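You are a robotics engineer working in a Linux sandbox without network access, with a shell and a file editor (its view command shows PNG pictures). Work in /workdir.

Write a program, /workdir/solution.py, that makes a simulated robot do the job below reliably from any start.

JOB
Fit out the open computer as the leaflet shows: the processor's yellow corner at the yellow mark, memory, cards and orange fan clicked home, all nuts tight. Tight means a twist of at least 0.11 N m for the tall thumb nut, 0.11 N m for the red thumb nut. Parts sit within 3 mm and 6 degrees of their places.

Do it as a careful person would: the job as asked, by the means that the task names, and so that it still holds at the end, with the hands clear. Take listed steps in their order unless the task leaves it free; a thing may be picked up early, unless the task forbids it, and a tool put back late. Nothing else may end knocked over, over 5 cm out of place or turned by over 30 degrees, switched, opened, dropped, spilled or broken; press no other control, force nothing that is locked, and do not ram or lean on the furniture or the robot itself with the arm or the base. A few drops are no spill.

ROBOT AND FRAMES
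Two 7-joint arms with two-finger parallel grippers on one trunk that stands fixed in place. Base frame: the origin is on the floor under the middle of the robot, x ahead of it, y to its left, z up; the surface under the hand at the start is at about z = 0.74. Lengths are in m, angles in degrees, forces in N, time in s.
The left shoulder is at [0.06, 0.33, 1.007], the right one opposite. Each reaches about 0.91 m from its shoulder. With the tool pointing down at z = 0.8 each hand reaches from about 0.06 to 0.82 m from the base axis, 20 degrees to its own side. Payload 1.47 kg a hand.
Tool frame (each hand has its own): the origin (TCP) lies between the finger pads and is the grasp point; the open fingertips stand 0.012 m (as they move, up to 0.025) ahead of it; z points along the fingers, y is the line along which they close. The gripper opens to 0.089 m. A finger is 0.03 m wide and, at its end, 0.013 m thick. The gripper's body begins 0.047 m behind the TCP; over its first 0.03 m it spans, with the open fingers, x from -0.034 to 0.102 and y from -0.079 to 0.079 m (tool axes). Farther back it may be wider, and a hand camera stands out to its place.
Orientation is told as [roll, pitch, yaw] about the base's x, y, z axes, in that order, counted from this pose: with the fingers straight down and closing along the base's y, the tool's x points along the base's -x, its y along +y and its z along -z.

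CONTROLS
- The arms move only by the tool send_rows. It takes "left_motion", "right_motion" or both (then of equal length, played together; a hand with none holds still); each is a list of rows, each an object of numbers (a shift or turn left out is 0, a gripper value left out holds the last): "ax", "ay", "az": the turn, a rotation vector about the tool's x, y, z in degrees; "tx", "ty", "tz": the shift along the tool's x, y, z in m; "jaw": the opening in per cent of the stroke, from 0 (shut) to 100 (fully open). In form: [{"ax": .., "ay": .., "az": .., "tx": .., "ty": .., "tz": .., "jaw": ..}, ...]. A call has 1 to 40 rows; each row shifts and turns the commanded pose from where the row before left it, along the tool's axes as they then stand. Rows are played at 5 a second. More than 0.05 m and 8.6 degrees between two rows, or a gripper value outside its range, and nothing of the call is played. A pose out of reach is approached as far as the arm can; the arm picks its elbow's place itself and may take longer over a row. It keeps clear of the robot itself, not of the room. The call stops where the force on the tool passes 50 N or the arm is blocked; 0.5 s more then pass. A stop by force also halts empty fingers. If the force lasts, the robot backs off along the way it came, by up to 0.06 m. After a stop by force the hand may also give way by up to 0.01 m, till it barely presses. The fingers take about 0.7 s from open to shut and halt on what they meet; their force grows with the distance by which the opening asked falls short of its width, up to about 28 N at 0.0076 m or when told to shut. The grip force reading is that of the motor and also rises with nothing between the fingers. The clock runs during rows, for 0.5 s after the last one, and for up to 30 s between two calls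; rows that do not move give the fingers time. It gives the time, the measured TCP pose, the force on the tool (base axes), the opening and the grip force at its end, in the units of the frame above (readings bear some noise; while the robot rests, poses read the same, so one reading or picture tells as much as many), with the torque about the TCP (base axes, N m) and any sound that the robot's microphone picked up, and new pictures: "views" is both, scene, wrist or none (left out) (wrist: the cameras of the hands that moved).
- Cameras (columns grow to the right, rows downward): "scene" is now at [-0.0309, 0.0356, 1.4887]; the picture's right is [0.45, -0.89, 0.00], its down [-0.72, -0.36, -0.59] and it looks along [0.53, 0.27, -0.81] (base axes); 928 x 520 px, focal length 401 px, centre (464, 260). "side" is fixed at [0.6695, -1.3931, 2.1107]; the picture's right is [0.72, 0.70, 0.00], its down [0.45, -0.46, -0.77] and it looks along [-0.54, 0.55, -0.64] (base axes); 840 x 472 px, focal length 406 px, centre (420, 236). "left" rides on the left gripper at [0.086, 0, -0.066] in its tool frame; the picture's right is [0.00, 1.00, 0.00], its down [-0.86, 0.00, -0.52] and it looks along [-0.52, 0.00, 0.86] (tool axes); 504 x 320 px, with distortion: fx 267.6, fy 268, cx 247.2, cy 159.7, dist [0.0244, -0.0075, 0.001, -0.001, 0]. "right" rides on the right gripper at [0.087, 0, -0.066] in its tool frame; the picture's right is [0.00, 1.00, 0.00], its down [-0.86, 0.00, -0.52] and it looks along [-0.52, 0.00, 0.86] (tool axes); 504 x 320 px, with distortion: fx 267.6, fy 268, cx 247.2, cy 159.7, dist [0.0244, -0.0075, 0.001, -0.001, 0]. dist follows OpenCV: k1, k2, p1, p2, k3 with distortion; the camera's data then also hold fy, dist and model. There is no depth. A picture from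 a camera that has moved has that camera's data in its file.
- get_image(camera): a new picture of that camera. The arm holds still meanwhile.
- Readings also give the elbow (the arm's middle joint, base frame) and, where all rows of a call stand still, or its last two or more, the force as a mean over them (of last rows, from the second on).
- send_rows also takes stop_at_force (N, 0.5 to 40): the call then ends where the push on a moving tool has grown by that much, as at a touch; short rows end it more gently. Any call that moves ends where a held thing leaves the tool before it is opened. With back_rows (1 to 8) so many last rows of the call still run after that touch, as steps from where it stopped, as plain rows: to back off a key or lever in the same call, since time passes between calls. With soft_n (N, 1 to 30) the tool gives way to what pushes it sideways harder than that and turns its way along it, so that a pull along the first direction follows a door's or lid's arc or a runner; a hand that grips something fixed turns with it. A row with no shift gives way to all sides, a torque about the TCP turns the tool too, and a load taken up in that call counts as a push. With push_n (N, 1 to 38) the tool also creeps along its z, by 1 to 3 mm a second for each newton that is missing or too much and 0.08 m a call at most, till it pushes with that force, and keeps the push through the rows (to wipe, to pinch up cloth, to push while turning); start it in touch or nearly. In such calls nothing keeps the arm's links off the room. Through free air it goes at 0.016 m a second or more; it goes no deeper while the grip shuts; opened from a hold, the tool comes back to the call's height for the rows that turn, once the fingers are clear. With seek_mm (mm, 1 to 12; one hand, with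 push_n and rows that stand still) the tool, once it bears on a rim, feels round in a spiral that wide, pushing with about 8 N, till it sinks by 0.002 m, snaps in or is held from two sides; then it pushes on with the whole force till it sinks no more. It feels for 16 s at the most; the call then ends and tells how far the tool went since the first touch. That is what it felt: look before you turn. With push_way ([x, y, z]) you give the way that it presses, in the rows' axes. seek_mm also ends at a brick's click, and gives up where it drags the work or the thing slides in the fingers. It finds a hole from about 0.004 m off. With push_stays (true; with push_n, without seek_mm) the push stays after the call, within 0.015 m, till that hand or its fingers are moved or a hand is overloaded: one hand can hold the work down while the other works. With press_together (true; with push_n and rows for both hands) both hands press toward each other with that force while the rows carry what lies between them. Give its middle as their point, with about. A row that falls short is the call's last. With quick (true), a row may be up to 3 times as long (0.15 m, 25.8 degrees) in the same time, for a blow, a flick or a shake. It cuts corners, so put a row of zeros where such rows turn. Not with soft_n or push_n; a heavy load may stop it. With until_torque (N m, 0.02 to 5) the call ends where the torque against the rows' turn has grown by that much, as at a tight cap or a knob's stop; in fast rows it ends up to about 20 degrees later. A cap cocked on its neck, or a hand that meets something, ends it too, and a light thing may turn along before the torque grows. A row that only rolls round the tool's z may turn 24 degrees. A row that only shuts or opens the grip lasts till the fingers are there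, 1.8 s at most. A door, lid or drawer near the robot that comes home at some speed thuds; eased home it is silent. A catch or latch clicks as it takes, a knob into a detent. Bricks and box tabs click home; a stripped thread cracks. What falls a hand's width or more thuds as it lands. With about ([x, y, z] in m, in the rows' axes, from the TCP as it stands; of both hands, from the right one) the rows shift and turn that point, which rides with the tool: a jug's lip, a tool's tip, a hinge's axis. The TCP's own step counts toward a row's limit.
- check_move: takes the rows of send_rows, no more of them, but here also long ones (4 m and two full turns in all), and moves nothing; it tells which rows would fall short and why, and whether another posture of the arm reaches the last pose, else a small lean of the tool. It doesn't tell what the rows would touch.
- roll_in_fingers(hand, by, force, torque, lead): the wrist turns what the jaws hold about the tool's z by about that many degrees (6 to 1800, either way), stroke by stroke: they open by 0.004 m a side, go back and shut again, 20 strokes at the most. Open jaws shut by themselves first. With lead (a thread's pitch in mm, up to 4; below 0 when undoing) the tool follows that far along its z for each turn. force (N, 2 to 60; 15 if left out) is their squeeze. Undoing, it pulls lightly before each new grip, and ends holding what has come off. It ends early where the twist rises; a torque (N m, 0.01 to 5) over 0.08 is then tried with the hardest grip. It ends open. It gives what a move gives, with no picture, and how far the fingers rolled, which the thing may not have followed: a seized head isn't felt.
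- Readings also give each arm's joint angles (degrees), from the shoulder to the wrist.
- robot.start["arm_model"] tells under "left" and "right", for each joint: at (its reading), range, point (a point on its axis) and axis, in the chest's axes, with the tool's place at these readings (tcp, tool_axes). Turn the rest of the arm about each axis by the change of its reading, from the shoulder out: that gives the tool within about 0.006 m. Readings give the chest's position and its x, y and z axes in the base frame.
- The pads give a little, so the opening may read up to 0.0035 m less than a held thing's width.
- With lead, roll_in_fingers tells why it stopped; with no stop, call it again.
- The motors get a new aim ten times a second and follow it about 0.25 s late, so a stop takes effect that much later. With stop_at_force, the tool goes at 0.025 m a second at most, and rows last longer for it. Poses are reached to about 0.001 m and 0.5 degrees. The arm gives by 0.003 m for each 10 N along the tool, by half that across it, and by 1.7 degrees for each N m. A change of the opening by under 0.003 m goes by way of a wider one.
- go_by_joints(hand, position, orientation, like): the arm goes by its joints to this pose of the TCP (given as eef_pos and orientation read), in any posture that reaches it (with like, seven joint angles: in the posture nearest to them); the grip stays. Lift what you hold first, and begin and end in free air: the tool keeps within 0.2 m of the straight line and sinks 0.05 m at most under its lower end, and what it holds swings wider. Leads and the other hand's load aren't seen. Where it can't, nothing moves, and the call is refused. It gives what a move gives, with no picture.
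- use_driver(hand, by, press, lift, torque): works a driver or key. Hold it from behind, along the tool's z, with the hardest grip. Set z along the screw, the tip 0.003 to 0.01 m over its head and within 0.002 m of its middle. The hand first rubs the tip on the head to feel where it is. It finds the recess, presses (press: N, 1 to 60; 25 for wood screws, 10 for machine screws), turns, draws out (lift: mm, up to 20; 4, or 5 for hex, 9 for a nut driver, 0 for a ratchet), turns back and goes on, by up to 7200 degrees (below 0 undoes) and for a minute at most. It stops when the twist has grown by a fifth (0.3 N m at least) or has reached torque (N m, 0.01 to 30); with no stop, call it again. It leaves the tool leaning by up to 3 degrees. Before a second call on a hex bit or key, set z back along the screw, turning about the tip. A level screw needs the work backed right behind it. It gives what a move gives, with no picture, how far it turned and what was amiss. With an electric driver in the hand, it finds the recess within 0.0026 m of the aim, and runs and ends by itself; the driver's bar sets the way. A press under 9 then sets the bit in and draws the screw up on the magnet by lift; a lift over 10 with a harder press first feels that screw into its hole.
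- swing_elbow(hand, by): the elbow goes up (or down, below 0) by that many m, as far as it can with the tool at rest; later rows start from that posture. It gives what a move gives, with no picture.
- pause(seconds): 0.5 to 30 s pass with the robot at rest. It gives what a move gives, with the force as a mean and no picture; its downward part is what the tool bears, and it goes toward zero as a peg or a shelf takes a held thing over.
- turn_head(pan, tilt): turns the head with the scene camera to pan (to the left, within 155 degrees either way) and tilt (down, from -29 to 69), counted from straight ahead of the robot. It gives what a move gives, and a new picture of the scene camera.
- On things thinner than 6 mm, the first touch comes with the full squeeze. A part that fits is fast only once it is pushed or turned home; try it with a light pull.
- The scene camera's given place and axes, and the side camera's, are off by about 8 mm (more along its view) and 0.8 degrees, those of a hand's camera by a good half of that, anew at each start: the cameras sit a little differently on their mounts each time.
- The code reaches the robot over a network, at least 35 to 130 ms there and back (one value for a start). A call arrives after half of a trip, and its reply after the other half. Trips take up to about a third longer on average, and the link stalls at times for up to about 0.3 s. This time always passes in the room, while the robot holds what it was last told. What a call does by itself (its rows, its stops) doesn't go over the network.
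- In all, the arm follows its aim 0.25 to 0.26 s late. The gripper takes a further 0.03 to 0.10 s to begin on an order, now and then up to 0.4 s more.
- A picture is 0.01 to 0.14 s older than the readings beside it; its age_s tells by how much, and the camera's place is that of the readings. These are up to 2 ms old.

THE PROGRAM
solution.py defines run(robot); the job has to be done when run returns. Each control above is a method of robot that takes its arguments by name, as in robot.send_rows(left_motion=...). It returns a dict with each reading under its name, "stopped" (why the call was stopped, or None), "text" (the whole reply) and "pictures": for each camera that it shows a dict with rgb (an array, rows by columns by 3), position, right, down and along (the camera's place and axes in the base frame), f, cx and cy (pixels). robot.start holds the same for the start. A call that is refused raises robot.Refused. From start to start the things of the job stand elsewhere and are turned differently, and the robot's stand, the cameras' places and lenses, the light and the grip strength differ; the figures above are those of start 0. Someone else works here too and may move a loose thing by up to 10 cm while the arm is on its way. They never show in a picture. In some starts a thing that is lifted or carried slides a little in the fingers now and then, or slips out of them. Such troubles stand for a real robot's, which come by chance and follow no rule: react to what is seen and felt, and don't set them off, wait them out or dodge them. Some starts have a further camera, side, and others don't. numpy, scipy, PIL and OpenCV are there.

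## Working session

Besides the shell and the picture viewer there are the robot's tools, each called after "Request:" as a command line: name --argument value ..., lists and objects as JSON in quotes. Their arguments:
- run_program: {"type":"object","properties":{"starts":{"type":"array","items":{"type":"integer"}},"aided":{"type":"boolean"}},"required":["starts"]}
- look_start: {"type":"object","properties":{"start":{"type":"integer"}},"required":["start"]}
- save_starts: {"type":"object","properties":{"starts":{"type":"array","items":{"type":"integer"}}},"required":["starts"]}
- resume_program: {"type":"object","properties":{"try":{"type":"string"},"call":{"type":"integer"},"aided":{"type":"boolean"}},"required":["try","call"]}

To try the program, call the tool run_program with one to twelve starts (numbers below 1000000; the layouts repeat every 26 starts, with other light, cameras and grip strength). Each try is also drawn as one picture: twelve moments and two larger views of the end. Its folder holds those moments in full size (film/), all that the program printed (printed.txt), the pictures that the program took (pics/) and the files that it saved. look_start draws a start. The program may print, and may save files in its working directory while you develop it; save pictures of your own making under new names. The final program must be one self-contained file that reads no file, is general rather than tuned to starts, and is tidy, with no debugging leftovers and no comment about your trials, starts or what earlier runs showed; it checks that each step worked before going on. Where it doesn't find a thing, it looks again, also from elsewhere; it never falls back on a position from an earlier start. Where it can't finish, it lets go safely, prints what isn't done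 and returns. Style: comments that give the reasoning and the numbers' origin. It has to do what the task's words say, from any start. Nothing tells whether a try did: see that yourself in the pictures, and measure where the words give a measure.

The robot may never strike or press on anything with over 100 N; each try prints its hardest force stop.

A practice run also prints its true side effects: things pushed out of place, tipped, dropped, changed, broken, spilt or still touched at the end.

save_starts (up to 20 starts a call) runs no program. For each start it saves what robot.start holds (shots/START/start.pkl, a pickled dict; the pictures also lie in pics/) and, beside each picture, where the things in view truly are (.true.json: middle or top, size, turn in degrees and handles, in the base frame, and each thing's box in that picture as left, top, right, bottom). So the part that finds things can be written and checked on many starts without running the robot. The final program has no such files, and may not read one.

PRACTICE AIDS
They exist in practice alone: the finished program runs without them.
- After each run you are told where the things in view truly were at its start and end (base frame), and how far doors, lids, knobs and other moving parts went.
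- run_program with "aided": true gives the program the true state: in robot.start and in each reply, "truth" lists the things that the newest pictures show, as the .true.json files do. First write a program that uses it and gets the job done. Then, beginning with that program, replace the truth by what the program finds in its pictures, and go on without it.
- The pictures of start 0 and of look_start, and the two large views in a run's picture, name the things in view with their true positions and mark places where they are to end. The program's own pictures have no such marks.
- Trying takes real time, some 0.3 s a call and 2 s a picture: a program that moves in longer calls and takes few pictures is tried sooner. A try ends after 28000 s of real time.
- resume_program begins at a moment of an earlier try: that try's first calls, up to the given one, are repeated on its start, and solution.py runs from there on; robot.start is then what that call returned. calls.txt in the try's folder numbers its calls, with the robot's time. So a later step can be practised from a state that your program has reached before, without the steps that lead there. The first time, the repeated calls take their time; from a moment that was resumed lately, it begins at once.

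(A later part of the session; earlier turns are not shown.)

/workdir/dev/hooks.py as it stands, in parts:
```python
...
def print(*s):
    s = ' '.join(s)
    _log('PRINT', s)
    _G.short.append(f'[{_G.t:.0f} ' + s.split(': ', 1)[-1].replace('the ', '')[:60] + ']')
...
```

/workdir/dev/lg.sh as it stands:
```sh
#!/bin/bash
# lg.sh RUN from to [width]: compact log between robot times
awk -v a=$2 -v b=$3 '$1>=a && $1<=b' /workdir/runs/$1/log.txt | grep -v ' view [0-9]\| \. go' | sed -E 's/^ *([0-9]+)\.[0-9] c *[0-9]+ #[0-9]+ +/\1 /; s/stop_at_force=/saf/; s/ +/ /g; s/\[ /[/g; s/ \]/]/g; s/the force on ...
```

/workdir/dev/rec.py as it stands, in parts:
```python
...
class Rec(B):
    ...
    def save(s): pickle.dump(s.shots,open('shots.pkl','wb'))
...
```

```bash
cd /workdir && grep -a PRINT runs/035_start500/log.txt | cut -c1-200; cat runs/035_start500/printed.txt | tail -3 | cut -c1-600; ls runs/035_start500 runs/035_start500/film
```

```text
1124.8 c 355 #385    PRINT graphics card: the graphics card met something above its place
1519.6 c 414 #576    PRINT red thumb nut: the red thumb nut is not on its stud
1584.9 c 421 #600    PRINT red thumb nut: the red thumb nut did not catch its thread
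1913.1 c 463 #696    PRINT red thumb nut: the case is not where it was
1960.6 c 476 #716    PRINT red thumb nut: the case is not where it was
1986.8 c 484 #729    PRINT red thumb nut: the case is not where it was
2134.3 c 537 #779    PRINT red thumb nut: the case is not where it was
2160.7 c 545 #791    PRINT red thumb nut: the case is not where it was
2262.4 c 584 #829    PRINT red thumb nut: the red thumb nut is not on its stud
2294.8 c 589 #847    PRINT red thumb nut: the case is not where it was
2382.4 c 609 #877    PRINT red thumb nut: the case is not where it was
2448.1 c 644 #897    PRINT red thumb nut: the case is not where it was
2471.9 c 652 #907    PRINT red thumb nut: the case is not where it was
2805.1 c 699 #989  PRINT All parts are in their places and all nuts are tight.
t 2811 cpu 699 views 314 proc:L29 v30 proc:L0 i0 press heat:L0 i0 tall:L0 i0 s tall:L30 v30 tall:L0 i0 s s s oran:L0 i0 memo:L15 i15 memo:L15 i15 netw:L0 i0 grap:L0 i0 [1125 graphics card met something above its place] held? i0 case:L0 i0 case:L0 i0 disk:L0 i0 disk:L0 i0 disk:L0 i0 clam:L0 i0 red :R0 i0 [1520 red thumb nut is not on its stud] held? i1 [1585 red thumb nut did not catch its thread] held? v9 red :L0 i0 s red :L15 v15 red :L0 i0 [1913 case is not where it was] held? i1 [1961 case is not where it was] i1 [1987 case is not where it was] held? v1 red :L0 i0 [2134 case is not where it
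runs/035_start500:
calls.txt
film
film.png
log.txt
pics
printed.txt
rec.pkl
rec1.pkl
rec2.pkl
solution.py

runs/035_start500/film:
00_0s.png
01_52s.png
02_135s.png
03_219s.png
04_349s.png
05_623s.png
06_921s.png
07_1267s.png
08_1577s.png
09_1959s.png
10_2292s.png
11_2811s.png
```

View /workdir/runs/035_start500/film.png

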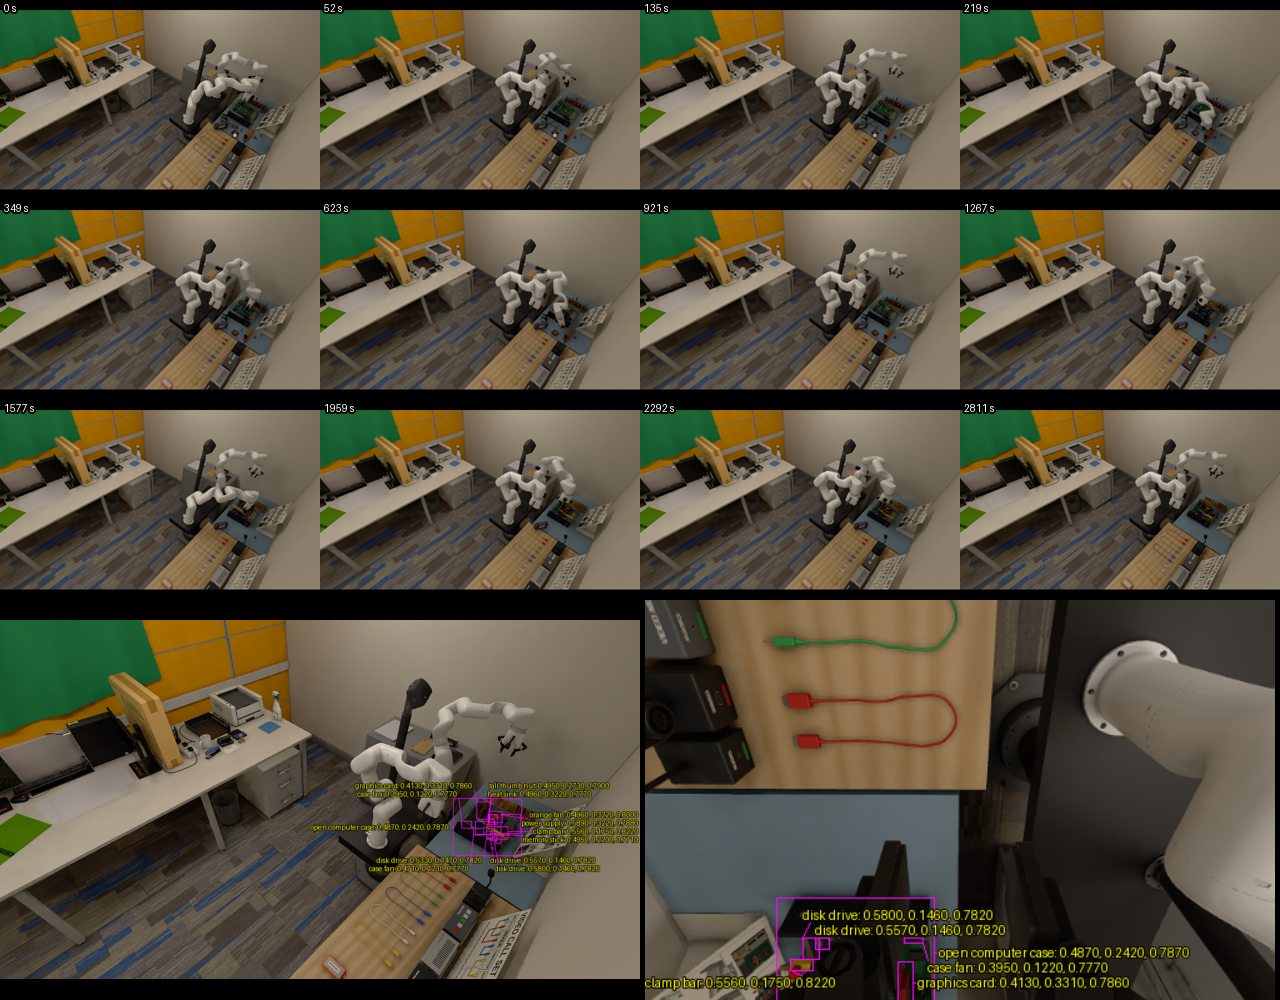

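```bash
cd /workdir && cat src/80_work.py
```

```text
# -------------------------------------------------------------------- working
NEAR = 45  # the last look at a part is taken this far back from the grip
TOUCH = 4  # N; the least push that the noise of the force reading does not fake
TIGHT = 0.16  # N m; the task asks for 0.11
PITCH = 0.8  # mm a turn, for both kinds of nut
MISHAPS = 12  # in one step, before the work is given up


class Worker:
    """Takes the parts home, one step of the leaflet after the other."""

    def __init__(self, robot):
        self.bench = Bench(robot)
        self.eyes = Eyes(self.bench)
        self.in_the_way = None  # a part that is only being moved aside
        self.tries = 0  # how often the part in the hand has been tried in its place with this grip
        self.bumped = False  # whether it has met something as it was being put down

    def opening(self, tool, width, thing):
        """As wide as the things round about allow, for the gripper at this pose."""
        fixed = self.bench.obstacles(thing)
        room = {spare: gaps(tool[None], width + 2 * spare - 6, fixed)[0] for spare in (8, 6, 4.5, 3)[2 * thing.fast:]}
        return width + 2 * max(room, key=lambda spare: min(room[spare], 3, room[3] - 0.2))

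    def close_in(self, hand, thing, grip):
        """Bring the open fingers round the thing, with two looks on the way; returns whether they touched."""
        bench, views = self.bench, []
        goal = planned = bench.place(thing) @ grip['T']
        hand.jaw(grip['width'] + 9 if thing.hand else self.opening(goal, grip['width'], thing))
        gate = goal @ pose(-APART * Z) if thing.hand else bench.gate(hand, goal @ pose(-(NEAR + 20) * Z), -goal[:3, 2])
        bench.travel(hand, gate, goal, alone=not thing.hand)
        thing.sure = False
        for _ in range(2):
            views.append(self.eyes.look(hand))
            self.eyes.locate(thing, views)
            if KINDS[thing.model].round and not thing.hand:  # how a nut is spun does not show
                thing.T = thing.T @ spin(Z, turn_of(inverse(thing.T) @ planned @ inverse(grip['T']))[2])
            goal = bench.place(thing) @ grip['T']
            if norm((goal - planned)[:3, 3]) > 8 or norm(turn_of(inverse(goal) @ planned)) > 9:
                raise Mishap(f'the {thing.model.name} stands otherwise than it did')
            near = goal @ pose(-NEAR * Z)
            if norm((near - hand.meant)[:3, 3]) > 1.2 and hand.slide(near, TOUCH):
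                raise Mishap(f'the hand met something on its way to the {thing.model.name}')
        # Under a thin part that lies flat, and where the table is near, the fingertips feel their way down.
        shut, now = (fingers(width).at(goal).corners()[..., 2].min() for width in (grip['width'], hand.width))
        feel = not thing.hand and (shut < TABLE + 4 or grip['thin'] and np.abs(thing.T[2, :3]).max() > 0.998)
        deeper = min(shut - TABLE, 4) + now - shut + 3.5 if feel else 1.5 * (grip['thin'] and not thing.hand)
        touched = hand.slide(goal @ pose(deeper * Z), TOUCH, step=2.5)
        if touched and (inverse(goal) @ hand.tool)[2, 3] < -4.5:
            raise Mishap(f'the fingers met something before they were round the {thing.model.name}')
        return touched

    def take(self, hand, thing, grip):
        """Grip a thing that lies somewhere or that the other hand holds."""
        bench, giver = self.bench, thing.hand
        thing.failed.append((hand, grip))
        touched = self.close_in(hand, thing, grip)
        opening = hand.width
        if touched and grip['thin']:  # the tips stay down on what bears the part while they shut
            hand.send([{}, {}, {'jaw': 0}, {}, {}, {}, {}], **hand.pushing(3, hand.aim[:3, 2]))
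        else:
            hand.jaw(0)
        # The pads give by up to 3.5 mm, and on the processor they end on its lid, which is 5 mm narrower.
        if not -3.5 - 3.5 * (thing.model is PROCESSOR) < hand.width - grip['width'] < 3:
            hand.jaw(opening)
            raise Mishap(f'the fingers did not shut on the {thing.model.name} as they should')
        T = inverse(grip['T'])
        T = shifted(T, (inverse(hand.tool) @ bench.place(thing) - T)[:3, 3] * (1, 0, 1))
        if giver:
            giver.load = None
        hand.hold(thing, grip, T)
        thing.failed.pop()
        self.bumped = False
        # From the other hand, a nut may come askew and the processor with its yellow corner unseen.
        # Both are better put down and taken from the table.
        thing.sure, self.tries = True, 5 * bool(giver and KINDS[thing.model].lean == 0)
        if giver:
            giver.jaw(giver.width + 7)
        bench.rise(giver or hand)

    def release(self, hand):
        """Let go and back off; returns the thing."""
        thing = hand.let_go()
        hand.jaw(self.opening(hand.tool, hand.width, thing))
        if hand.slide(hand.aim @ pose(-NEAR * Z), 8, step=5):
            raise Mishap(f'the fingers caught on something as they left the {thing.model.name}')
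        return thing

    def put_down(self, hand, part):
        bench, thing = self.bench, hand.load
        goal = part @ inverse(thing.T)
        bench.travel(hand, bench.gate(hand, goal, Z), goal)
        # A load may have slid down in the fingers by up to 10 mm, and then touches that much sooner.
        if not hand.slide(shifted(goal, 20 * Z), TOUCH):
            hand.slide(shifted(goal, -5 * Z), TOUCH, 1.5)
        # If that happens in two places, it is the load that hangs lower than it seems.
        if hand.tool[2, 3] > goal[2, 3] + 12 and not self.bumped:
            bench.bumps.append(thing.model.solids.at(bench.place(thing)))
            thing.sure, self.bumped = False, True
            raise Mishap(f'the {thing.model.name} met something on its way down')
        self.release(hand)
        thing.T, thing.failed = at_rest(thing), []
        bench.rise(hand)

    def insert(self, hand, home):
        """Put the load into its place, given in the case's frame."""
        bench, thing = self.bench, hand.load
        kind, views = KINDS[thing.model], []
        self.tries += 1
        if kind.round:  # a nut is turned back first, so that the wrist has room to start it
            joints, strain = hand.arm.postures((bench.case.T @ home @ inverse(thing.T))[None])
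            home = home @ spin(Z, hand.arm.roll_sign * joints[0, strain.argmin(), 6] + 120)

        def goal(height):
            return shifted(bench.case.T @ home @ inverse(thing.T), height * Z)

        def left_to_go():
            return (hand.tool - goal(0))[2, 3]

        def seated():
            return hand.heard('snap') if kind.clicks else left_to_go() < max(kind.fall + 4, 0.6 * kind.depth)

        bench.travel(hand, bench.gate(hand, goal(kind.depth + 30), Z), goal(0))
        for height in (20, 12):  # leaves room for a load that has slid down in the fingers
            views.append(self.eyes.look(hand))
            self.eyes.locate(bench.case, views)
            above = goal((hand.meant - goal(0))[2, 3])
            thing.sure = False  # if it does not go in now, it may have slid
            if (norm((above - hand.meant)[:3, 3]) > 2 and hand.slide(above, TOUCH)
                    or hand.slide(goal(kind.depth + height), TOUCH)):
                raise Mishap(f'the {thing.model.name} met something above its place')
        hand.slide(goal(-1.5), TOUCH, step=1 + kind.depth / 25)
        smoothly = True
        if kind.round:
            self.start_nut(hand, goal(kind.depth))
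        else:
            if not (kind.clicks and seated()):
                hand.send([{}] * 8, soft_n=2, **hand.pushing(kind.push))
            smoothly = seated() and left_to_go() < 3
            if not seated():
                hand.send([{}] * 3, seek_mm=4, **hand.pushing(kind.push))
                if not seated():
                    raise Mishap(f'the {thing.model.name} did not go in')
            if kind.clicks or not smoothly:
                hand.ease_off()
        thing.fast = kind.round or kind.clicks
        self.release(hand)
        views = [self.eyes.look(hand)]
        bench.rise(hand)
        views.append(self.eyes.look(hand))
        share = self.eyes.locate_seated(thing, views, home @ pose((kind.depth - 1) * kind.round * Z))
        thing.sure = (share > 0.3 if thing.fast else smoothly and share > 0.5) and self.is_home(thing, home)

    def start_nut(self, hand, on_stud):
        """Give the nut its first turns without letting go; a light pull then shows whether it has caught."""
        nut = hand.load
        if self.tries > 1:
            hand.send([{}] * 3, seek_mm=3, **hand.pushing(6))
        if abs((hand.tool - on_stud)[2, 3]) > 4:
            raise Mishap(f'the {nut.model.name} is not on its stud')
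        path = hand.aim @ nut.T @ spin(Z, np.linspace(0, -240, 31)[1:]) @ inverse(nut.T)
        hand.follow(path, **hand.pushing(3))
        height = hand.tool[2, 3]
        hand.send([{}] * 6, **hand.pushing(3, Z))
        if hand.tool[2, 3] > height + 3.5:
            raise Mishap(f'the {nut.model.name} did not catch its thread')

    def reach_nut(self, nut):
        """Put the open fingers round a nut on its stud, with the wrist in the middle of its range."""
        grips = KINDS[nut.model].grips
        grips = grips[grips['T'][:, 2, 2] < -0.999]
        nut.T = levelled(nut)
        hand = min(self.bench.hands, key=lambda h: h.arm.excess(nut.T @ grips['T'][0])[0] > -20)
        grip = grips[np.abs(hand.arm.postures(nut.T @ grips['T'])[0][:, 0, 6]).argmin()]
        self.close_in(hand, nut, grip)
        return hand, grip

    def roll(self, hand, grip, nut, home, turns, torque, until):
        """Roll a nut down, or with `turns` below 0 up, till the robot says `until`; returns whether it did."""
        sign = np.sign(turns)
        for _ in range(int(abs(turns) / 2.5)):
            hand.call('roll_in_fingers', hand=hand.name, by=int(900 * sign), force=20, torque=torque,
                      lead=float(PITCH * sign))
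            if hand.heard(until):
                return True
            if hand.heard('hold nothing'):
                raise Mishap(f'the {nut.model.name} is not between the fingers')
            # The tool drifts by a mm or two in each call: back onto the nut's axis, as it is now rolled.
            height = self.miss(nut, home)[0][2]
            nut.T = shifted(nut.T, (np.clip(height - 2.5 * PITCH * sign, 0, KINDS[nut.model].depth) - height) * Z)
            hand.go(frame(-Z, unit(hand.tool[:3, 1] * (1, 1, 0)), (nut.T @ grip['T'])[:3, 3]), hand.joints)
        return False

    def screw(self, nut, home, turns):
        """Run a started nut down by so many turns, or until it is tight; returns whether it is tight and home."""
        hand, grip = self.reach_nut(nut)
        tight = self.roll(hand, grip, nut, home, turns, TIGHT, 'rose to the torque')
        nut.seat = inverse(self.bench.case.T) @ nut.T
        self.bench.rise(hand)
        self.eyes.locate_nut(nut, [self.eyes.look(hand)], home)
        return tight and self.miss(nut, home)[0][2] < 3

    def unscrew(self, nut, home):
        """Take off a nut that is cocked or turns idly; the hand is left holding it."""
        hand, grip = self.reach_nut(nut)
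        nut.seat, nut.sure = None, False
        if self.roll(hand, grip, nut, home, -15, 3 * TIGHT, 'has come off'):
            hand.hold(nut, grip, inverse(grip['T']))
            nut.sure, self.tries = True, 2  # it may sit askew, so it is better put down and gripped anew
        self.bench.rise(hand)

    def miss(self, thing, home):
        """How far a part is from its place, in mm (case axes) and in degrees."""
        kind = KINDS[thing.model]
        errors = inverse(self.bench.case.T @ home @ kind.turns) @ thing.T
        turn = angle(errors[0, :3, 2], Z) if kind.round else norm(turn_of(errors)).min()
        return (inverse(self.bench.case.T) @ thing.T - home)[:3, 3], turn

    def is_home(self, thing, home, pressed=0):
        """The task allows 3 mm and 6 degrees; a click or a thread that tightens is surer than a picture.

        Pictures can hardly tell a processor that rides on its socket's rim, 2 mm high and 2 mm off,
        so it is always `pressed` once, and twice if in doubt.
        """
        kind, (shift, turn) = KINDS[thing.model], self.miss(thing, home)
        shift[2] = max(shift[2] - kind.depth * kind.round, 0)
        if kind.clicks or kind.round:
            return (thing.fast or kind.round) and norm(shift) < 4.5 and turn < 8
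        return norm(shift) < ((0, 1.8, 2.7)[pressed] if thing.model is PROCESSOR else 2.7) and turn < 5.5

    def touch_top(self, thing, leans):
        """Set the shut fingertips of a hand down on a thing, turned by one of the `leans`; returns the hand."""
        bench, up = self.bench, thing.model.normal @ thing.T[2, :3]
        top = apply(thing.T, thing.model.skin[up > up.max() - 0.1])
        off = norm((top - top.mean(0))[:, :2])
        middle = np.append(top[:, :2].mean(0), top[off < off.min() + 16, 2].max())  # a pad is 32 mm wide
        turns = leaning(leans, 15)
        tips = apply(turns, fingers(0).corners().reshape(-1, 3))
        lowest_ones = tips[..., 2:] < tips[..., 2:].min(1, keepdims=True) + 1
        tools = shifted(turns, middle - np.mean(tips, 1, where=lowest_ones))
        tools = np.vstack([tools, *(tools[np.abs(tools[:, 2, 0]) < 0.01] @ pose(aside * X) for aside in (-11, 11))])
        grips = np.array([(T, 0, 0, False) for T in inverse(thing.T) @ tools], GRIP)
        costs = ease(thing.T, grips, bench.obstacles(thing), bench.hands) + [[0], [OTHER_HAND]]
        h, g = np.unravel_index(costs.argmin(), costs.shape)
        hand, goal, thing.sure = bench.hands[h], tools[g], False
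        if not np.isfinite(costs.min()):
            raise Mishap(f'the fingers cannot get at the {thing.model.name}')
        hand.jaw(0)
        bench.travel(hand, bench.gate(hand, goal, Z), goal)
        if not hand.slide(shifted(goal, 8 * Z), TOUCH):
            hand.slide(shifted(goal, -12 * Z), TOUCH, 1.5)
        if hand.tool[2, 3] > goal[2, 3] + 15:
            raise Mishap(f'the hand met something on its way to the {thing.model.name}')
        return hand

    def drag(self, thing, plan):
        """Draw a part that cannot be gripped to where it can, or else toward the robot and into the open."""
        bench, model, fixed, thing.failed = self.bench, thing.model, self.bench.obstacles(thing), []
        hand = self.touch_top(thing, np.vstack([np.outer(range(-60, 61, 15), Y), np.outer((-40, -20, 20, 40), X)]))
        headings = (bench.case.T @ spin(Z, range(0, 360, 15)))[:, :3, 0]  # among them, those along the case's sides
        ways = np.vstack([length * headings for length in (12, 30, 60, 100, 160, 230, 300)])
        ends, tools = shifted(thing.T, ways), shifted(hand.aim, ways + 2 * Z)
        room, edge = bench.room_at(model, ends, fixed, 100 * Z)
        # Neither the part nor the gripper is to get deeper into anything than it is now, unless it only grazes it.
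        walls, blocked = fixed[fixed.corners()[..., 2].max(1) > lowest(model, thing.T) + 2], 0
        for solids, poses, others in ((model.solids, ends, walls), (gripper(0), tools, fixed)):
            now = clearance(solids, shifted(poses[0], -ways[0]), others)[0]
            blocked += np.maximum(min(now, 2) - 1 - norm(ways) / 60 - clearance(solids, poses, others, -ways), 0)
        strain = hand.arm.course(fixed, shifted(tools, -ways / 2), tools)[1].min(1)
        blocked += 50 * (np.isinf(strain) | (edge < min(edge[0], 15)))
        cost = 10 * blocked + (norm(ends[:, :3, 3] - hand.arm.shoulder) - np.maximum(room, 0) + norm(ways) / 2) / 25
        cost += 60 / norm(ways) + 2 * thing.stuck * RANDOM.random(len(cost))  # each try is bolder than the last
        k = min(np.argsort(cost)[:35], key=lambda k: cost[k] + min(plan.pick(Thing(model, ends[k]), thing)[0], 80))
        shares = np.linspace(0, 1, 12 + int(norm(ways[k]) / 11))[1:]
        hand.follow(shifted(hand.aim, np.outer(shares, ways[k])), soft_n=10, **hand.pushing(6))
        thing.T = ends[k]
        bench.rise(hand)

    def press(self, thing, home):
        """Draw the top of a part that is nearly home over its place; press till it clicks, or rub till it drops in."""
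        bench, kind, hand = self.bench, KINDS[thing.model], self.touch_top(thing, np.outer((0, -15, 15, -30, 30), Y))
        seat = min(bench.case.T @ home @ kind.turns, key=lambda T: stray(thing, T))
        tips = hand.tool @ pose(fingertip(0) * Z)
        toward = (seat @ inverse(thing.T) @ tips - tips)[:3, 3] * (1, 1, 0)
        way = np.outer(np.minimum(np.arange(24) / 6, 1), toward)
        if kind.clicks:
            if norm(toward) > 3:
                hand.follow(shifted(hand.aim, way[:8]), **hand.pushing(3))
            hand.send([{}] * 10, soft_n=2, **hand.pushing(kind.push))
            # A part that takes the whole push at the height of its seat without a click has clicked before.
            thing.fast = hand.heard('snap') or self.miss(thing, home)[0][2] < 1 and norm(toward) < 3
            hand.ease_off()
        else:
            hand.follow(shifted(hand.aim, way + 2 * spin(Z, np.arange(24) * 30)[:, :3, 0]), **hand.pushing(kind.push))
        bench.rise(hand)

    def carry_on(self, hand, plan):
        """Do the cheapest thing with the part in the hand."""
        bench, thing = self.bench, hand.load
        if thing.model is not plan.model or thing is self.in_the_way:
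            cost, part = Plan(bench, thing.model, HOMES[thing.model]).spot(hand, aside=True)
            self.in_the_way = None
        else:
            inserts = plan.insert_costs(grip_of(hand))[bench.hands.index(hand), :, 0] + FAILED * self.tries
            cost, part = plan.spot(hand) if inserts.min() > plan.regrip.min() else (np.inf, None)
            if min(inserts.min(), cost) > plan.hand_over + 4:
                plan.allow_handover()
                price, meeting, grip = plan.meeting(hand)
                if price < min(inserts.min(), cost):
                    plan.hand_over += 8  # so that it is not passed to and fro
                    plan.iterate()
                    goal = meeting @ inverse(thing.T)
                    bench.travel(hand, goal, goal @ pose(-APART * Z))
                    return self.take(bench.other(hand), thing, grip)
                cost, part = plan.spot(hand)
            if inserts.min() < cost:
                return self.insert(hand, plan.home @ plan.kind.turns[inserts.argmin()])
        if part is None:
            cost, part = plan.spot(hand, aside=True)
        if part is None:
            raise Mishap(f'there is no place to put the {thing.model.name}')
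        self.put_down(hand, part)
        plan.put_down += 3 * (thing.model is plan.model)  # nor put down and taken up for ever
        plan.iterate()

    def fetch(self, plan):
        """Take the part of the planned kind that is easiest to get, or else what lies in its way."""
        bench = self.bench
        things = [t for t in bench.things if t.model is plan.model and t.seat is None]
        found = [t for t in things if t.T is not None]
        dropped = [t for t in bench.things if t.model.loose and t.T is None and not t.sought]
        if dropped or not found:  # what was dropped may lie in the way of the others
            return self.eyes.inspect((dropped + things)[0])
        found = [t for t in found if bench.in_case(t)] or found  # one that fell into the case is in the way there
        picks = [(*plan.pick(t), t) for t in found]
        if min(pick[0] for pick in picks) > plan.hand_over + 4:
            plan.allow_handover()
            picks = [(*plan.pick(t), t) for t in found]
        cost, hand, grip, thing = min(picks, key=lambda pick: pick[0] + 20 * len(self.lying_on(pick[3])))
        if not thing.sure:
            return self.eyes.inspect(thing)
        others = self.lying_on(thing)
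        if not others and cost > plan.hand_over + 20:
            near = [t for t in bench.lying if t is not thing and norm((t.T - thing.T)[:3, 3]) < 220]
            others = [t for t in near if plan.pick(thing, t)[0] < cost - 12]
        for other in others:
            if (thing.model, other.model) == (NETWORK, GRAPHICS):  # the leaflet has both cards in one step
                self.fit_part(GRAPHICS, HOMES[GRAPHICS])
                return plan.refresh()
            if not other.sure:
                return self.eyes.inspect(other)
            price, helper, hold = Plan(bench, other.model, HOMES[other.model]).pick(other, aside=True)
            if np.isfinite(price):
                self.in_the_way = other
                return self.take(helper, other, hold)
        if not np.isfinite(cost) or len(thing.failed) > (2 if lowest(thing.model, thing.T) < TABLE + 3 else 4):
            thing.stuck += 1
            if thing.stuck > MISHAPS:
                raise Mishap(f'there is no way to grip the {thing.model.name}')
            return self.drag(thing, plan) if thing.stuck > 1 else self.eyes.inspect(thing)  # first a second look
        self.take(hand, thing, grip)

    def lying_on(self, thing):
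        """The loose things that it would carry along if it were lifted."""
        return [t for t in self.bench.lying if t is not thing and clearance(
            thing.model.solids, shifted(thing.T, 5 * Z), t.model.solids.at(t.T), 100 * Z)[0] < -2.5]

    def recover(self):
        """Get both hands up; a load that will not come along is left where it is."""
        for hand in sorted(self.bench.hands, key=lambda h: h.load is not None):
            try:
                self.bench.rise(hand)
            except Mishap:
                if hand.load:
                    hand.let_go()
                    hand.jaw(hand.width + 6)
                hand.slide(self.bench.gate(hand, hand.aim, Z), 25)

    def near_home(self, model, home):
        """The part of this model that is in that place, or nearly so."""
        for thing in self.bench.known:
            if thing.model is model and not thing.hand:
                shift, turn = self.miss(thing, home)
                if norm(shift) < 10 and turn < 15 + 10 * KINDS[model].clicks:
                    return thing

    def fit_part(self, model, home):
        """Look, plan, act and check until a part of this model is in that place; returns the part."""
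        bench, mishaps, pressed, self.in_the_way = self.bench, 0, 0, None
        plan = Plan(bench, model, home)
        for _ in range(5 * MISHAPS):
            holder = next((hand for hand in bench.hands if hand.load), None)
            try:
                if not bench.case.sure:
                    self.eyes.inspect(bench.case)
                    bench.carry_seated()
                    plan.refresh()
                    continue
                there = self.near_home(model, home)
                if holder and not holder.load.sure:
                    self.eyes.inspect_held(holder)
                elif holder:
                    self.carry_on(holder, plan)
                elif there and there.seat is not None:
                    return there
                elif there and not there.sure:
                    self.eyes.inspect_seated(there, home)
                elif there and self.is_home(there, home, pressed):
                    there.seat = inverse(bench.case.T) @ there.T
                    return there
                elif there and pressed < 2 and not plan.kind.round:
                    pressed += 1
                    self.press(there, home)
                elif there and plan.kind.round:
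                    self.unscrew(there, home)
                else:
                    pressed = 0
                    self.fetch(plan)
            except Mishap as mishap:
                print(f'{model.name}: {mishap}')
                self.recover()
                if (mishaps := mishaps + 1) == MISHAPS:
                    break
                if bench.case.T is not None:
                    plan.refresh()
        raise Mishap(f'the {model.name} could not be put in')

    def fasten(self, model, home, turns=12.5):
        """Start a nut and run it down: by a few turns, or until it is tight."""
        for attempt in range(8):
            nut = self.fit_part(model, home)
            try:
                if attempt % 3 == 2:
                    self.unscrew(nut, home)
                elif self.screw(nut, home, turns) or turns < 10:
                    return
                else:
                    raise Mishap('it is not tight in its place')
            except Mishap as mishap:
                print(f'{model.name}: {mishap}')
                nut.seat, nut.sure = None, False
                self.recover()
        raise Mishap(f'a {model.name} could not be tightened')

    def do(self, step, again=False):
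        """One nut alone would tilt what it holds, so the first of a pair stops short of tight.

        Tightening either may ease the other, so both are tried again once the second is down.
        """
        model, home = STEPS[step]
        if again and (there := self.near_home(model, home)):
            there.seat, there.fast, there.sure = None, False, False
        if not KINDS[model].round:
            self.fit_part(model, home)
        elif STEPS[step - 1][0] is not model:
            self.fasten(model, home, 5)
        else:
            for place in (home, STEPS[step - 1][1], home):
                self.fasten(model, place)

    def work_off(self, steps):
        """Do these steps and strike them from the list.

        A pop does not tell which part has come out of its catch, so all that have clicked are pressed again.
        """
        pops, done = 0, []
        while steps:
            self.do(steps[0], steps[0] in done)
            done.append(steps.pop(0))
            before, pops = pops, sum(hand.pops for hand in self.bench.hands)
            if pops > before:
                steps[:0] = [k for k, (model, _) in enumerate(STEPS) if KINDS[model].clicks and k not in steps]
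            if pops > MISHAPS:
                raise Mishap('parts keep coming out of their catches')

    def stand_clear(self):
        """Put down whatever is still in a hand, and take the hands away."""
        for hand in sorted(self.bench.hands, key=lambda h: h.load is None):
            for _ in range(3):
                try:
                    if hand.load:
                        plan = Plan(self.bench, hand.load.model, HOMES[hand.load.model])
                        self.in_the_way = hand.load
                        self.carry_on(hand, plan)
                    self.bench.park(hand)
                    break
                except Mishap:
                    self.recover()


def run(robot):
    worker, steps = Worker(robot), list(range(len(STEPS)))
    try:
        worker.eyes.survey()
        worker.work_off(steps)
        print('All parts are in their places and all nuts are tight.')
    except Mishap as mishap:
        print(f'Stopped because {mishap}. Not done:', ', '.join(STEPS[step][0].name for step in steps))
    worker.stand_clear()
```

```bash
cd /workdir && python3 -c "
from PIL import Image
import glob
fs=sorted(glob.glob('runs/035_start500/film/*.png'))
ims=[Image.open(f) for f in fs]
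print(ims[0].size)
W,H=ims[0].size
box=(int(W*0.66),int(H*0.36),int(W*0.95),int(H*0.85))
cs=[i.crop(box).resize((420,400)) for i in ims]
o=Image.new('RGB',(420*4,400*3))
for k,c in enumerate(cs): o.paste(c,((k%4)*420,(k//4)*400))
o.save('tmp/v.png')
"; ls runs/035_start500/pics | tail -5; cat dev/ls.sh
```

```text
(640, 400)
986_right.png
989_left.json
989_left.png
991_left.json
991_left.png
#!/bin/bash
# ls.sh START t0 t1 [width] [run]: terse log
/workdir/dev/lg.sh ${5:-022}_start$1 $2 $3 400 | grep -av "locate case\|RECOVER\| identify \| INSPECT\| held \[" | sed -E 's/ moved \[[^]]*\] \[[^]]*\]//; s/ dt[0-9.]+//; s/STOP stopped in row ([0-9]+) \((left|right) hand\):?/row\1/; s/the (left|right) tool went since the first touch/went/; s/^([0-9]+) \. se /\1 /; s/ \[0\. 0\. 0\.\]//; s/([0-9])\.[0-9]?([] ])/\1\2/g; s/-0([] ])/0\1/g' | cut -c1-${4:-150}
```

View /workdir/tmp/v.png

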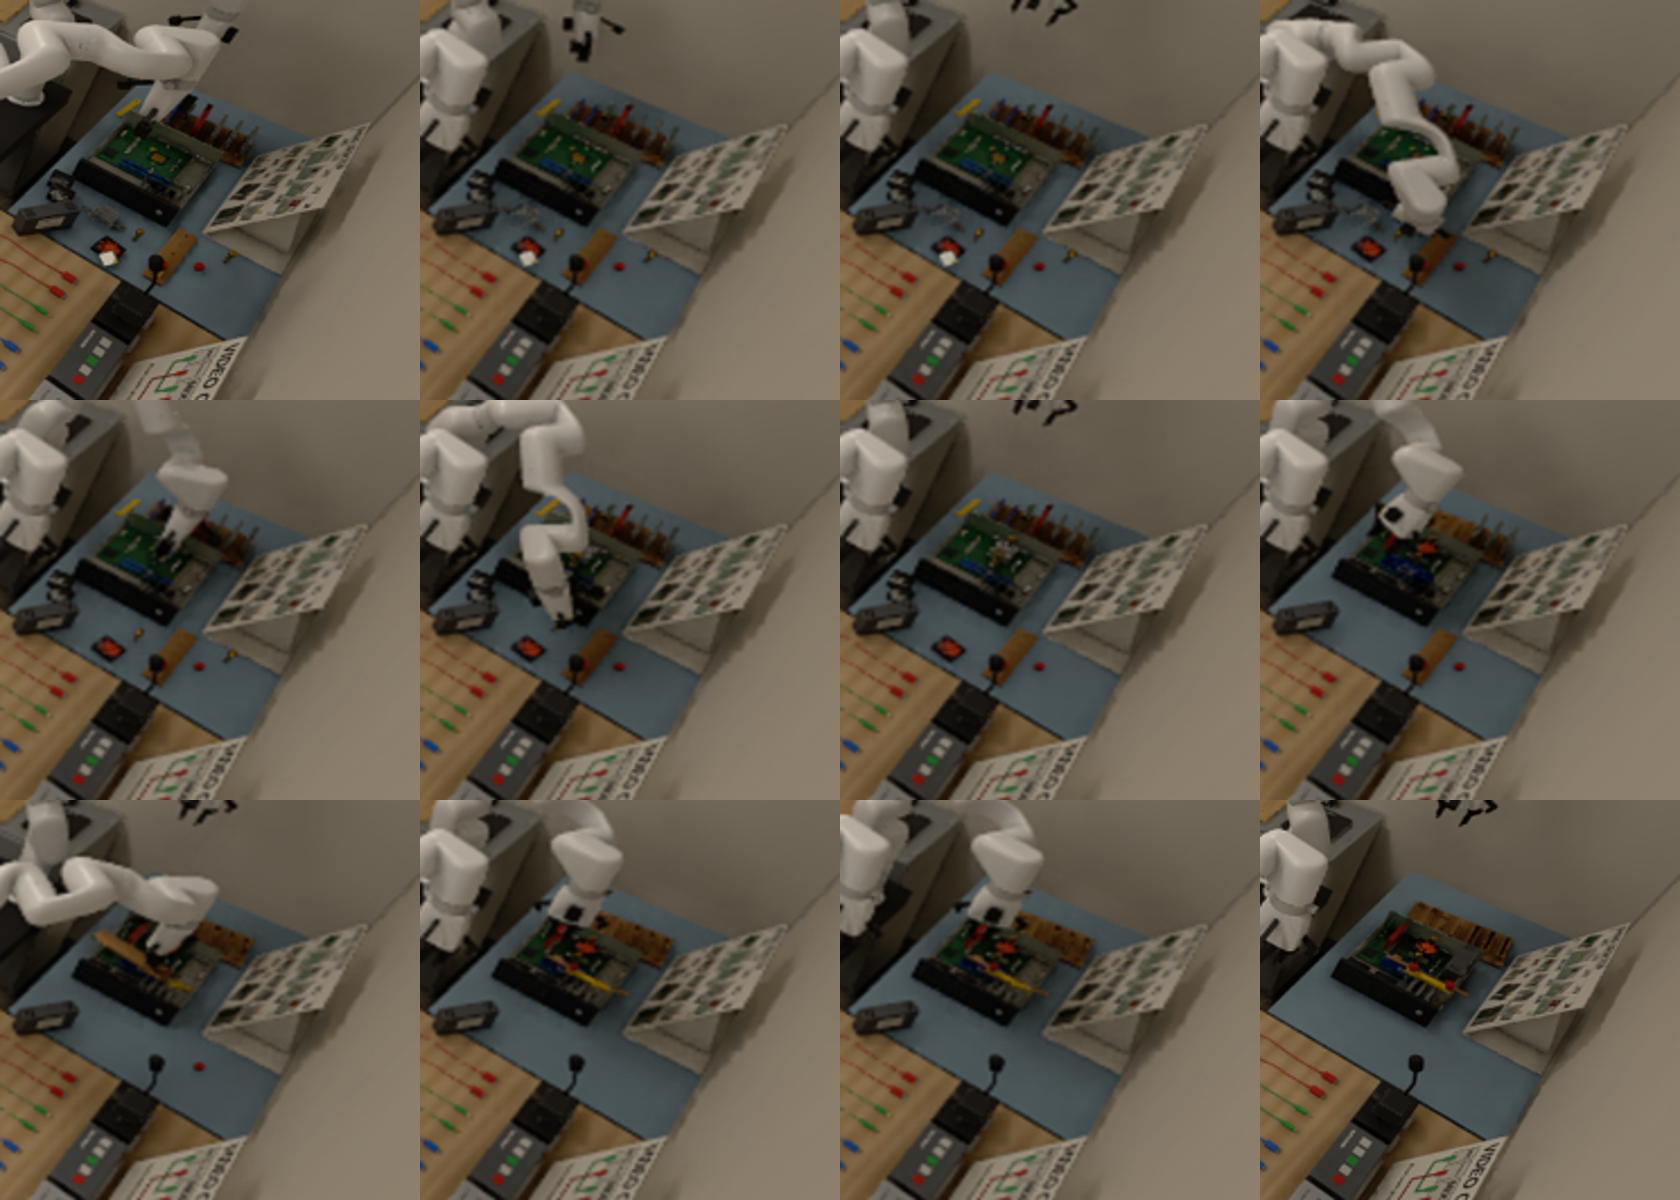

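```bash
cd /workdir && dev/ls.sh 500 1440 1660 190 035 | grep -av "search" | head -70; grep -n -i "board" src/*.py | cut -c1-220
```

```text
1442 l 21 [0 0 52] saf4 -> [330 497 763] [0 0 84] F [0 0 0] w34 row21 touch
1444 l 1 [0] -> [330 498 766] [0 0 84] F [1 0 1] w18 
1449 l 13 [0 0 -126] saf16 -> [327 499 891] [0 0 84] F [0 -1 0] w18 
1449 I0
1455 l 2 [0 0 11] saf4 -> [555 174 879] [0 0 179] F [0 0 0] w18 
1456 l 1 [0 0 8] saf4 -> [554 175 871] [0 0 179] F [0 0 0] w18 
1460 l 18 [0 0 29] saf4 -> [554 175 843] [0 0 179] F [0 0 0] w18 
1462 l 8 soft_n=2 push_n=6 -> [555 174 842] [0 0 179] F [-2 1 6] w18 
1464 l 1 [34] -> [554 174 842] [0 0 179] F [0 0 0] w33 
1467 l 10 [0 0 -45] saf8 -> [554 174 884] [0 0 179] F [0 0 0] w33 
1467 locate_seated clamp bar [177, 178] met 45 96 96 96 of 114 at [556 174 822] yaw -90 tilt 0
1467 is_home True [0 0 0] 0.08377280205686603
1467 is_home True [0 0 0] 0.08377280205686603
1467 ===== red thumb nut
1484 measure red thumb nut [179, 180, 181] met 90 85 90 85 37 32 41 90 90 of 64 at [665 -69 758] yaw 115 tilt 0
1484 inspected red thumb nut True at [665 -69 758] yaw 115 tilt 0
1484 RED :R0
1484 grip [0 0 0 0 0 -1 0 0 23] 21.0
1489 r 1 [37] -> [299 -350 1151] [0 0 89] F [0 0 0] w36 
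1498 locate red thumb nut [182] met 75 37 89 87 of 93 at [665 -69 758] yaw 115 tilt 0
1501 r 7 [0 0 60] saf4 -> [665 -69 826] [0 0 -94] F [0 0 0] w36 
1501 locate red thumb nut [182, 183] met 71 33 89 90 of 119 at [665 -69 758] yaw 115 tilt 0
1506 r 19 [0 0 45] saf4 -> [665 -70 781] [0 0 -94] F [0 0 0] w36 
1507 r 1 [0] -> [665 -70 781] [0 0 -94] F [0 0 0] w22 
1512 r 12 [0 0 -114] saf16 -> [665 -69 897] [0 0 -94] F [0 0 -1] w22 
1512 I0
1516 r 2 [0 1 11] saf4 -> [509 177 885] [0 0 -11] F [0 0 -1] w22 
1517 r 1 [0 0 8] saf4 -> [508 176 878] [0 0 -11] F [0 0 -1] w22 
1519 r 16 [0 0 19] saf4 -> [509 176 876] [0 0 -11] F [0 0 0] w22 row6 touch
1519 PRINT red thumb nut: the red thumb nut is not on its stud
1521 r 3 [0 0 -20] saf16 -> [510 175 896] [0 0 -11] F [0 0 -1] w22 
1521 HELD?
1539 I1
1555 r 2 [1 0 11] saf4 -> [505 178 891] [0 0 -11] F [0 0 0] w22 
1556 r 1 [0 0 8] saf4 -> [507 177 882] [0 0 -11] F [0 0 0] w22 
1559 r 16 [0 0 19] saf4 -> [506 176 877] [0 0 -11] F [0 0 0] w22 row10 touch
1576 r 3 seek_mm=3 push_n=6 -> [505 179 875] [0 0 -12] F [-1 -2 5] w22 went: [-0.0023, 0.0024, -0.0023]
1583 r 30 [0 2 0] push_n=3 -> [504 179 877] [0 0 108] F [1 0 0] w22 
1584 r 6 push_n=3 -> [505 177 887] [0 0 108] F [0 0 0] w22 
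1584 PRINT red thumb nut: the red thumb nut did not catch its thread
1586 r 2 [0 0 -16] saf16 -> [506 177 902] [0 0 108] F [0 0 0] w22 
1586 HELD?
1603 V9
1625 r 11 [-16 0 102] saf4 -> [465 15 795] [0 9 90] F [0 0 0] w22 
1629 r 17 [-4 0 24] saf4 -> [466 15 771] [0 9 90] F [0 0 0] w22 row17 touch
1630 r 1 [38] -> [464 15 770] [0 9 90] F [0 0 0] w37 
1633 r 10 [0 0 -45] saf8 -> [465 23 815] [0 9 90] F [-1 0 0] w37 
1637 r 8 [0 0 -75] saf16 -> [465 35 889] [0 9 90] F [0 0 0] w37 
1651 measure red thumb nut [194, 195, 196] met 86 86 86 86 86 86 94 94 94 of 76 at [465 10 750] yaw -60 tilt 0
1651 inspected red thumb nut True at [465 10 750] yaw -60 tilt 0
1651 RED :L0
1651 grip [0 1 0 0 0 -1 0 0 23] 21.0
1656 l 1 [37] -> [483 16 934] [0 0 -149] F [0 0 0] w36 
1659 locate red thumb nut [197] met 83 94 94 95 of 106 at [465 10 750] yaw -60 tilt 0
src/20_models.py:99:    """A glossy block on the board; its sides mirror the board's green."""
src/20_models.py:164:PEG_BOARD = Model('peg board', [box(WOOD, 110, 24.8, (0, 9.7)), box(WOOD, (75, 95.5), 10, (9.7, 18))], loose=False)
src/60_bench.py:26:        self.things = [self.case, self.leaflet, self.rack, Thing(PEG_BOARD), *map(Thing, parts)]
src/62_eyes.py:171:        for thing in bench.lying + [t for t in bench.known if t.model in (RACK, PEG_BOARD)]:
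```

```bash
cd /workdir && ls runs/035_start500/pics | grep png | awk -F_ '$1>550 && $1<625' | tr '\n' ' '; cat src/55_parts.py
```

```text
552_left.png 554_left.png 556_left.png 558_left.png 560_left.png 563_left.png 565_left.png 570_left.png 573_left.png 580_left.png 582_left.png 584_left.png 586_left.png 588_left.png 591_left.png 593_left.png 598_left.png 600_left.png 606_left.png 607_left.png 609_left.png 611_left.png 614_left.png 618_right.png 620_right.png # ------------------------------------------------------------- handling parts
# A grip is the tool's pose in a part's frame.  One on a block under 7 mm high is `thin`:
# there the fingertips feel for what bears the part.
GRIP = np.dtype([('T', float, (4, 4)), ('width', float), ('cost', float), ('thin', bool)])
PAD = np.array([(x, 0, z) for x in np.arange(-14, 15, 2) for z in np.arange(-29, 0, 2)])  # from the tip


def pinch(model, across, sides, x, y, z, depths=(9, 14, 22, 32), spins=(0,)):
    """Grips that close along `across` on this block of the model and come in from its `sides`."""
    block = box(ANY, x, y, z)
    half, middle = block.half[0], block.T[0, :3, 3]
    width, grips = 2 * half @ np.abs(across), []
    for side in sides:
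        along = np.cross(across, side)
        deep, long = 2 * half @ np.abs(side), half @ np.abs(along)
        most = 0 if long < 12 or deep < 5 else 8 if long < 28 else long - 16
        offsets = np.unique(np.linspace(-most, most, 3 if most < 25 else 5))
        reached = set(np.minimum(depths, deep - (1.5 if deep < 7 else 3)))  # the tips stay off what bears the part
        for depth, lean, offset, sign in itertools.product(reached, np.radians(range(-60, 61, 15)), offsets, (1, -1)):
            tip = frame(along * np.sin(lean) - side * np.cos(lean), sign * across,
                        middle + side * (deep / 2 - depth + 14 * abs(np.sin(lean))))
            pad = apply(tip, PAD) - middle
            pad = pad[pad @ side < deep / 2]
            shift = along * (offset - np.mean(pad @ along))
            area = 4 * np.sum(np.abs((pad + shift) @ along) < long)
            cost = 60 / np.sqrt(area) + abs(offset) / 50 + abs(lean) / 2  # a wide patch holds best
            grips.append((shifted(tip, shift) @ pose(-fingertip(width) * Z), width, cost, deep < 7))
    grips = np.array(grips, GRIP)
    grips = grips[clearance(gripper(width + 1), grips['T'], model.solids, -60 * grips['T'][:, :3, 2]) > 0.15]
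    grips, count = np.tile(grips, len(spins)), len(grips)
    grips['T'] = spin(Z, np.repeat(spins, count)) @ grips['T']
    return grips


class Kind:
    """How one kind of part is handled.

    pinches  the arguments of pinch() for each block that can be gripped
    rests    its axes that may point up when it is put down on the table
    depth    how far it sinks into its place, in mm
    push     the force that seats it, in N; with `clicks`, until it clicks
    fall     from how far above its seat it may be let go, in mm
    lean     the most that the tool may lean while putting it in, in degrees
    turns    the turns about z under which it fits its place alike
    twins    other turns under which it looks and fits alike
    """

    def __init__(self, model, pinches, rests, depth, push=6, clicks=False, fall=1.5, lean=45, turns=(0, 180), twins=()):
        self.grips = np.concatenate([pinch(model, *arguments) for arguments in pinches])
        self.grips['cost'] -= self.grips['cost'].min()
        self.depth, self.push, self.clicks, self.fall, self.lean = depth, push, clicks, fall, lean
        self.turns, self.twins = spin(Z, turns), pose(turn=[0 * Z, *twins])
        self.rests = np.array([at_rest(Thing(model, inverse(frame(up, np.roll(up, 2))))) for up in rests])
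        self.round = len(turns) > 4
        self.pairs = None  # the cost of a handover from each grip to each other one, once it is needed


AXES = (Z, -Z, X, -X, Y, -Y)
ABOUT_Y, ROUND = AXES[:4], range(0, 180, 30)
KINDS = {
    PROCESSOR: Kind(PROCESSOR, [(across, (Z, -Z), 19, 19, 2.25) for across in (X, Y)],
                    rests=(Z, -Z), depth=4, push=3, fall=4, lean=0, turns=(0,)),
    SINK: Kind(SINK, [*((across, (Z, -Z), 27, 27, (-11, 17.6), (14, 22)) for across in (X, Y)),
                      (X, (Y, -Y), 27, 27, (-11, 17.6), (14,))],
               rests=(Z, -Z, Y, -Y), depth=8.5, lean=30),
    TALL_NUT: Kind(TALL_NUT, [(Y, (Z, X, -X), 8.7, 8.7, (7, 23), (22,), ROUND),
                              (Y, (-Z,), 5.1, 5.1, (-23.5, -1), (22,), ROUND)],
                   rests=(Z, X), depth=6, lean=0, turns=range(0, 360, 30)),
    RED_NUT: Kind(RED_NUT, [(Y, (Z,), 10.5, 10.5, (-4.5, 9.5), (22,), ROUND),
                            (Y, (-Z,), 10.5, 10.5, (-10, 9.5), (22,), ROUND),
                            (Y, (X, -X), 10.5, 10.5, (2, 9.5), (22,), ROUND)],
                  rests=(Z, -Z, X), depth=6, lean=0, turns=range(0, 360, 30)),
    TOP_FAN: Kind(TOP_FAN, [(across, (Z, -Z), 29.7, 29.7, 9.4, (14,)) for across in (X, Y)],
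                  rests=AXES, depth=5, push=15, clicks=True, lean=30, turns=(0, 90, 180, 270)),
    MEMORY: Kind(MEMORY, [(X, (Z,), 3.1, 46, (-9, 16.5), (14, 20)), (X, (-Z, Y, -Y), 3.1, 66.2, (-9, 16.5), (14, 20)),
                          (Z, (X, -X), 3.1, 66.2, 16.5)],
                 rests=(X, -X), depth=4, push=15, clicks=True, lean=30),
    NETWORK: Kind(NETWORK, [(Y, (Z, -Z, X), (-1.9, 24), (-1.6, 6.4), (-2.4, 23.3), (14, 22)),
                            (X, (-Y,), (-36.5, 24), (-1.6, 4.8), (-2.4, 23.3)), (X, (Y,), 36.5, (-4, 6.4), 24),
                            (Z, (Y,), (2, 23.2), (-4, 6.4), (-32, 28)), (Z, (Y,), (-26, -8), (-4, 6.4), (-24.6, 28))],
                  rests=(Y, -Y), depth=4, push=15, clicks=True, turns=(0,)),
    GRAPHICS: Kind(GRAPHICS, [(Y, (Z, -Z, X), (-42, 52), (-8.4, 6.4), (-20, 24.6), (14, 22, 32)),
                              (Z, (-Y,), (-42, 52), (-8.3, 4.8), (-20, 24.6), (14,)),
                              (Z, (Y,), (-33.9, 49.1), (-6, 6.4), (-32, 27.7)),
                              (Z, (Y,), (-62, -44), (-6, 6.4), (-24.6, 27.7))],
                   rests=(Y, -Y), depth=4, push=15, clicks=True, turns=(0,)),
    CASE_FAN: Kind(CASE_FAN, [(X, (Z, Y, -Y), 12.4, 29.5, 29.6, (14, 22, 32)),
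                              (Y, (Z, X, -X), 12.4, 29.5, 29.6, (14, 22))],
                   rests=AXES, depth=20, fall=0, twins=(90 * X, 180 * X, -90 * X)),
    DISK: Kind(DISK, [(Y, ABOUT_Y, 50, 4.75, 35, (14, 22, 32)), (Z, (Y, -Y), 50, 4.75, 35)],
               rests=(Y, -Y), depth=25, fall=9),
    BAR: Kind(BAR, [(X, (Z, -Z), 9, 60, 5.05), (Z, (X, -X), 9, 40, 5.05, (14,))],
              rests=ABOUT_Y, depth=16, fall=3, twins=(180 * X,)),
    SUPPLY: Kind(SUPPLY, [(Y, ABOUT_Y, 74.8, 20.05, 41, (22, 32, 42)), (Z, (Y, -Y), 74.8, 20.05, 41, (32,))],
                 rests=AXES, depth=17, fall=3)}

# The leaflet's steps: each part with the place of its middle in the case's frame.  Of the disks
# the middle one goes first, while there is still room for the fingers on both sides of it.
STEPS = [(model, pose(home)) for model, home in (
    (PROCESSOR, (*SOCKET, 17)), (SINK, (*SOCKET, 37)), (TALL_NUT, (-31, 7.6, 50)), (TALL_NUT, (-131, 7.6, 50)),
    (TOP_FAN, (*SOCKET, 60.5)), (MEMORY, (-1.7, 7.6, 31)), (MEMORY, (22.3, 7.6, 31)),
    (NETWORK, (-124.7, -118.4, 46)), (GRAPHICS, (-88.5, -74.3, 46)),
    (CASE_FAN, (121.3, -16.4, 37)), (CASE_FAN, (121.3, -92.9, 37)),
    (DISK, (94.3, 69.7, 42)), (DISK, (94.3, 45.7, 42)), (DISK, (94.3, 93.7, 42)), (BAR, (66.3, 69.7, 82)),
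    (RED_NUT, (66.3, 21.5, 97)), (RED_NUT, (66.3, 117.9, 97)), (SUPPLY, (-80.8, 102, 48)))]
HOMES = dict(STEPS)
```

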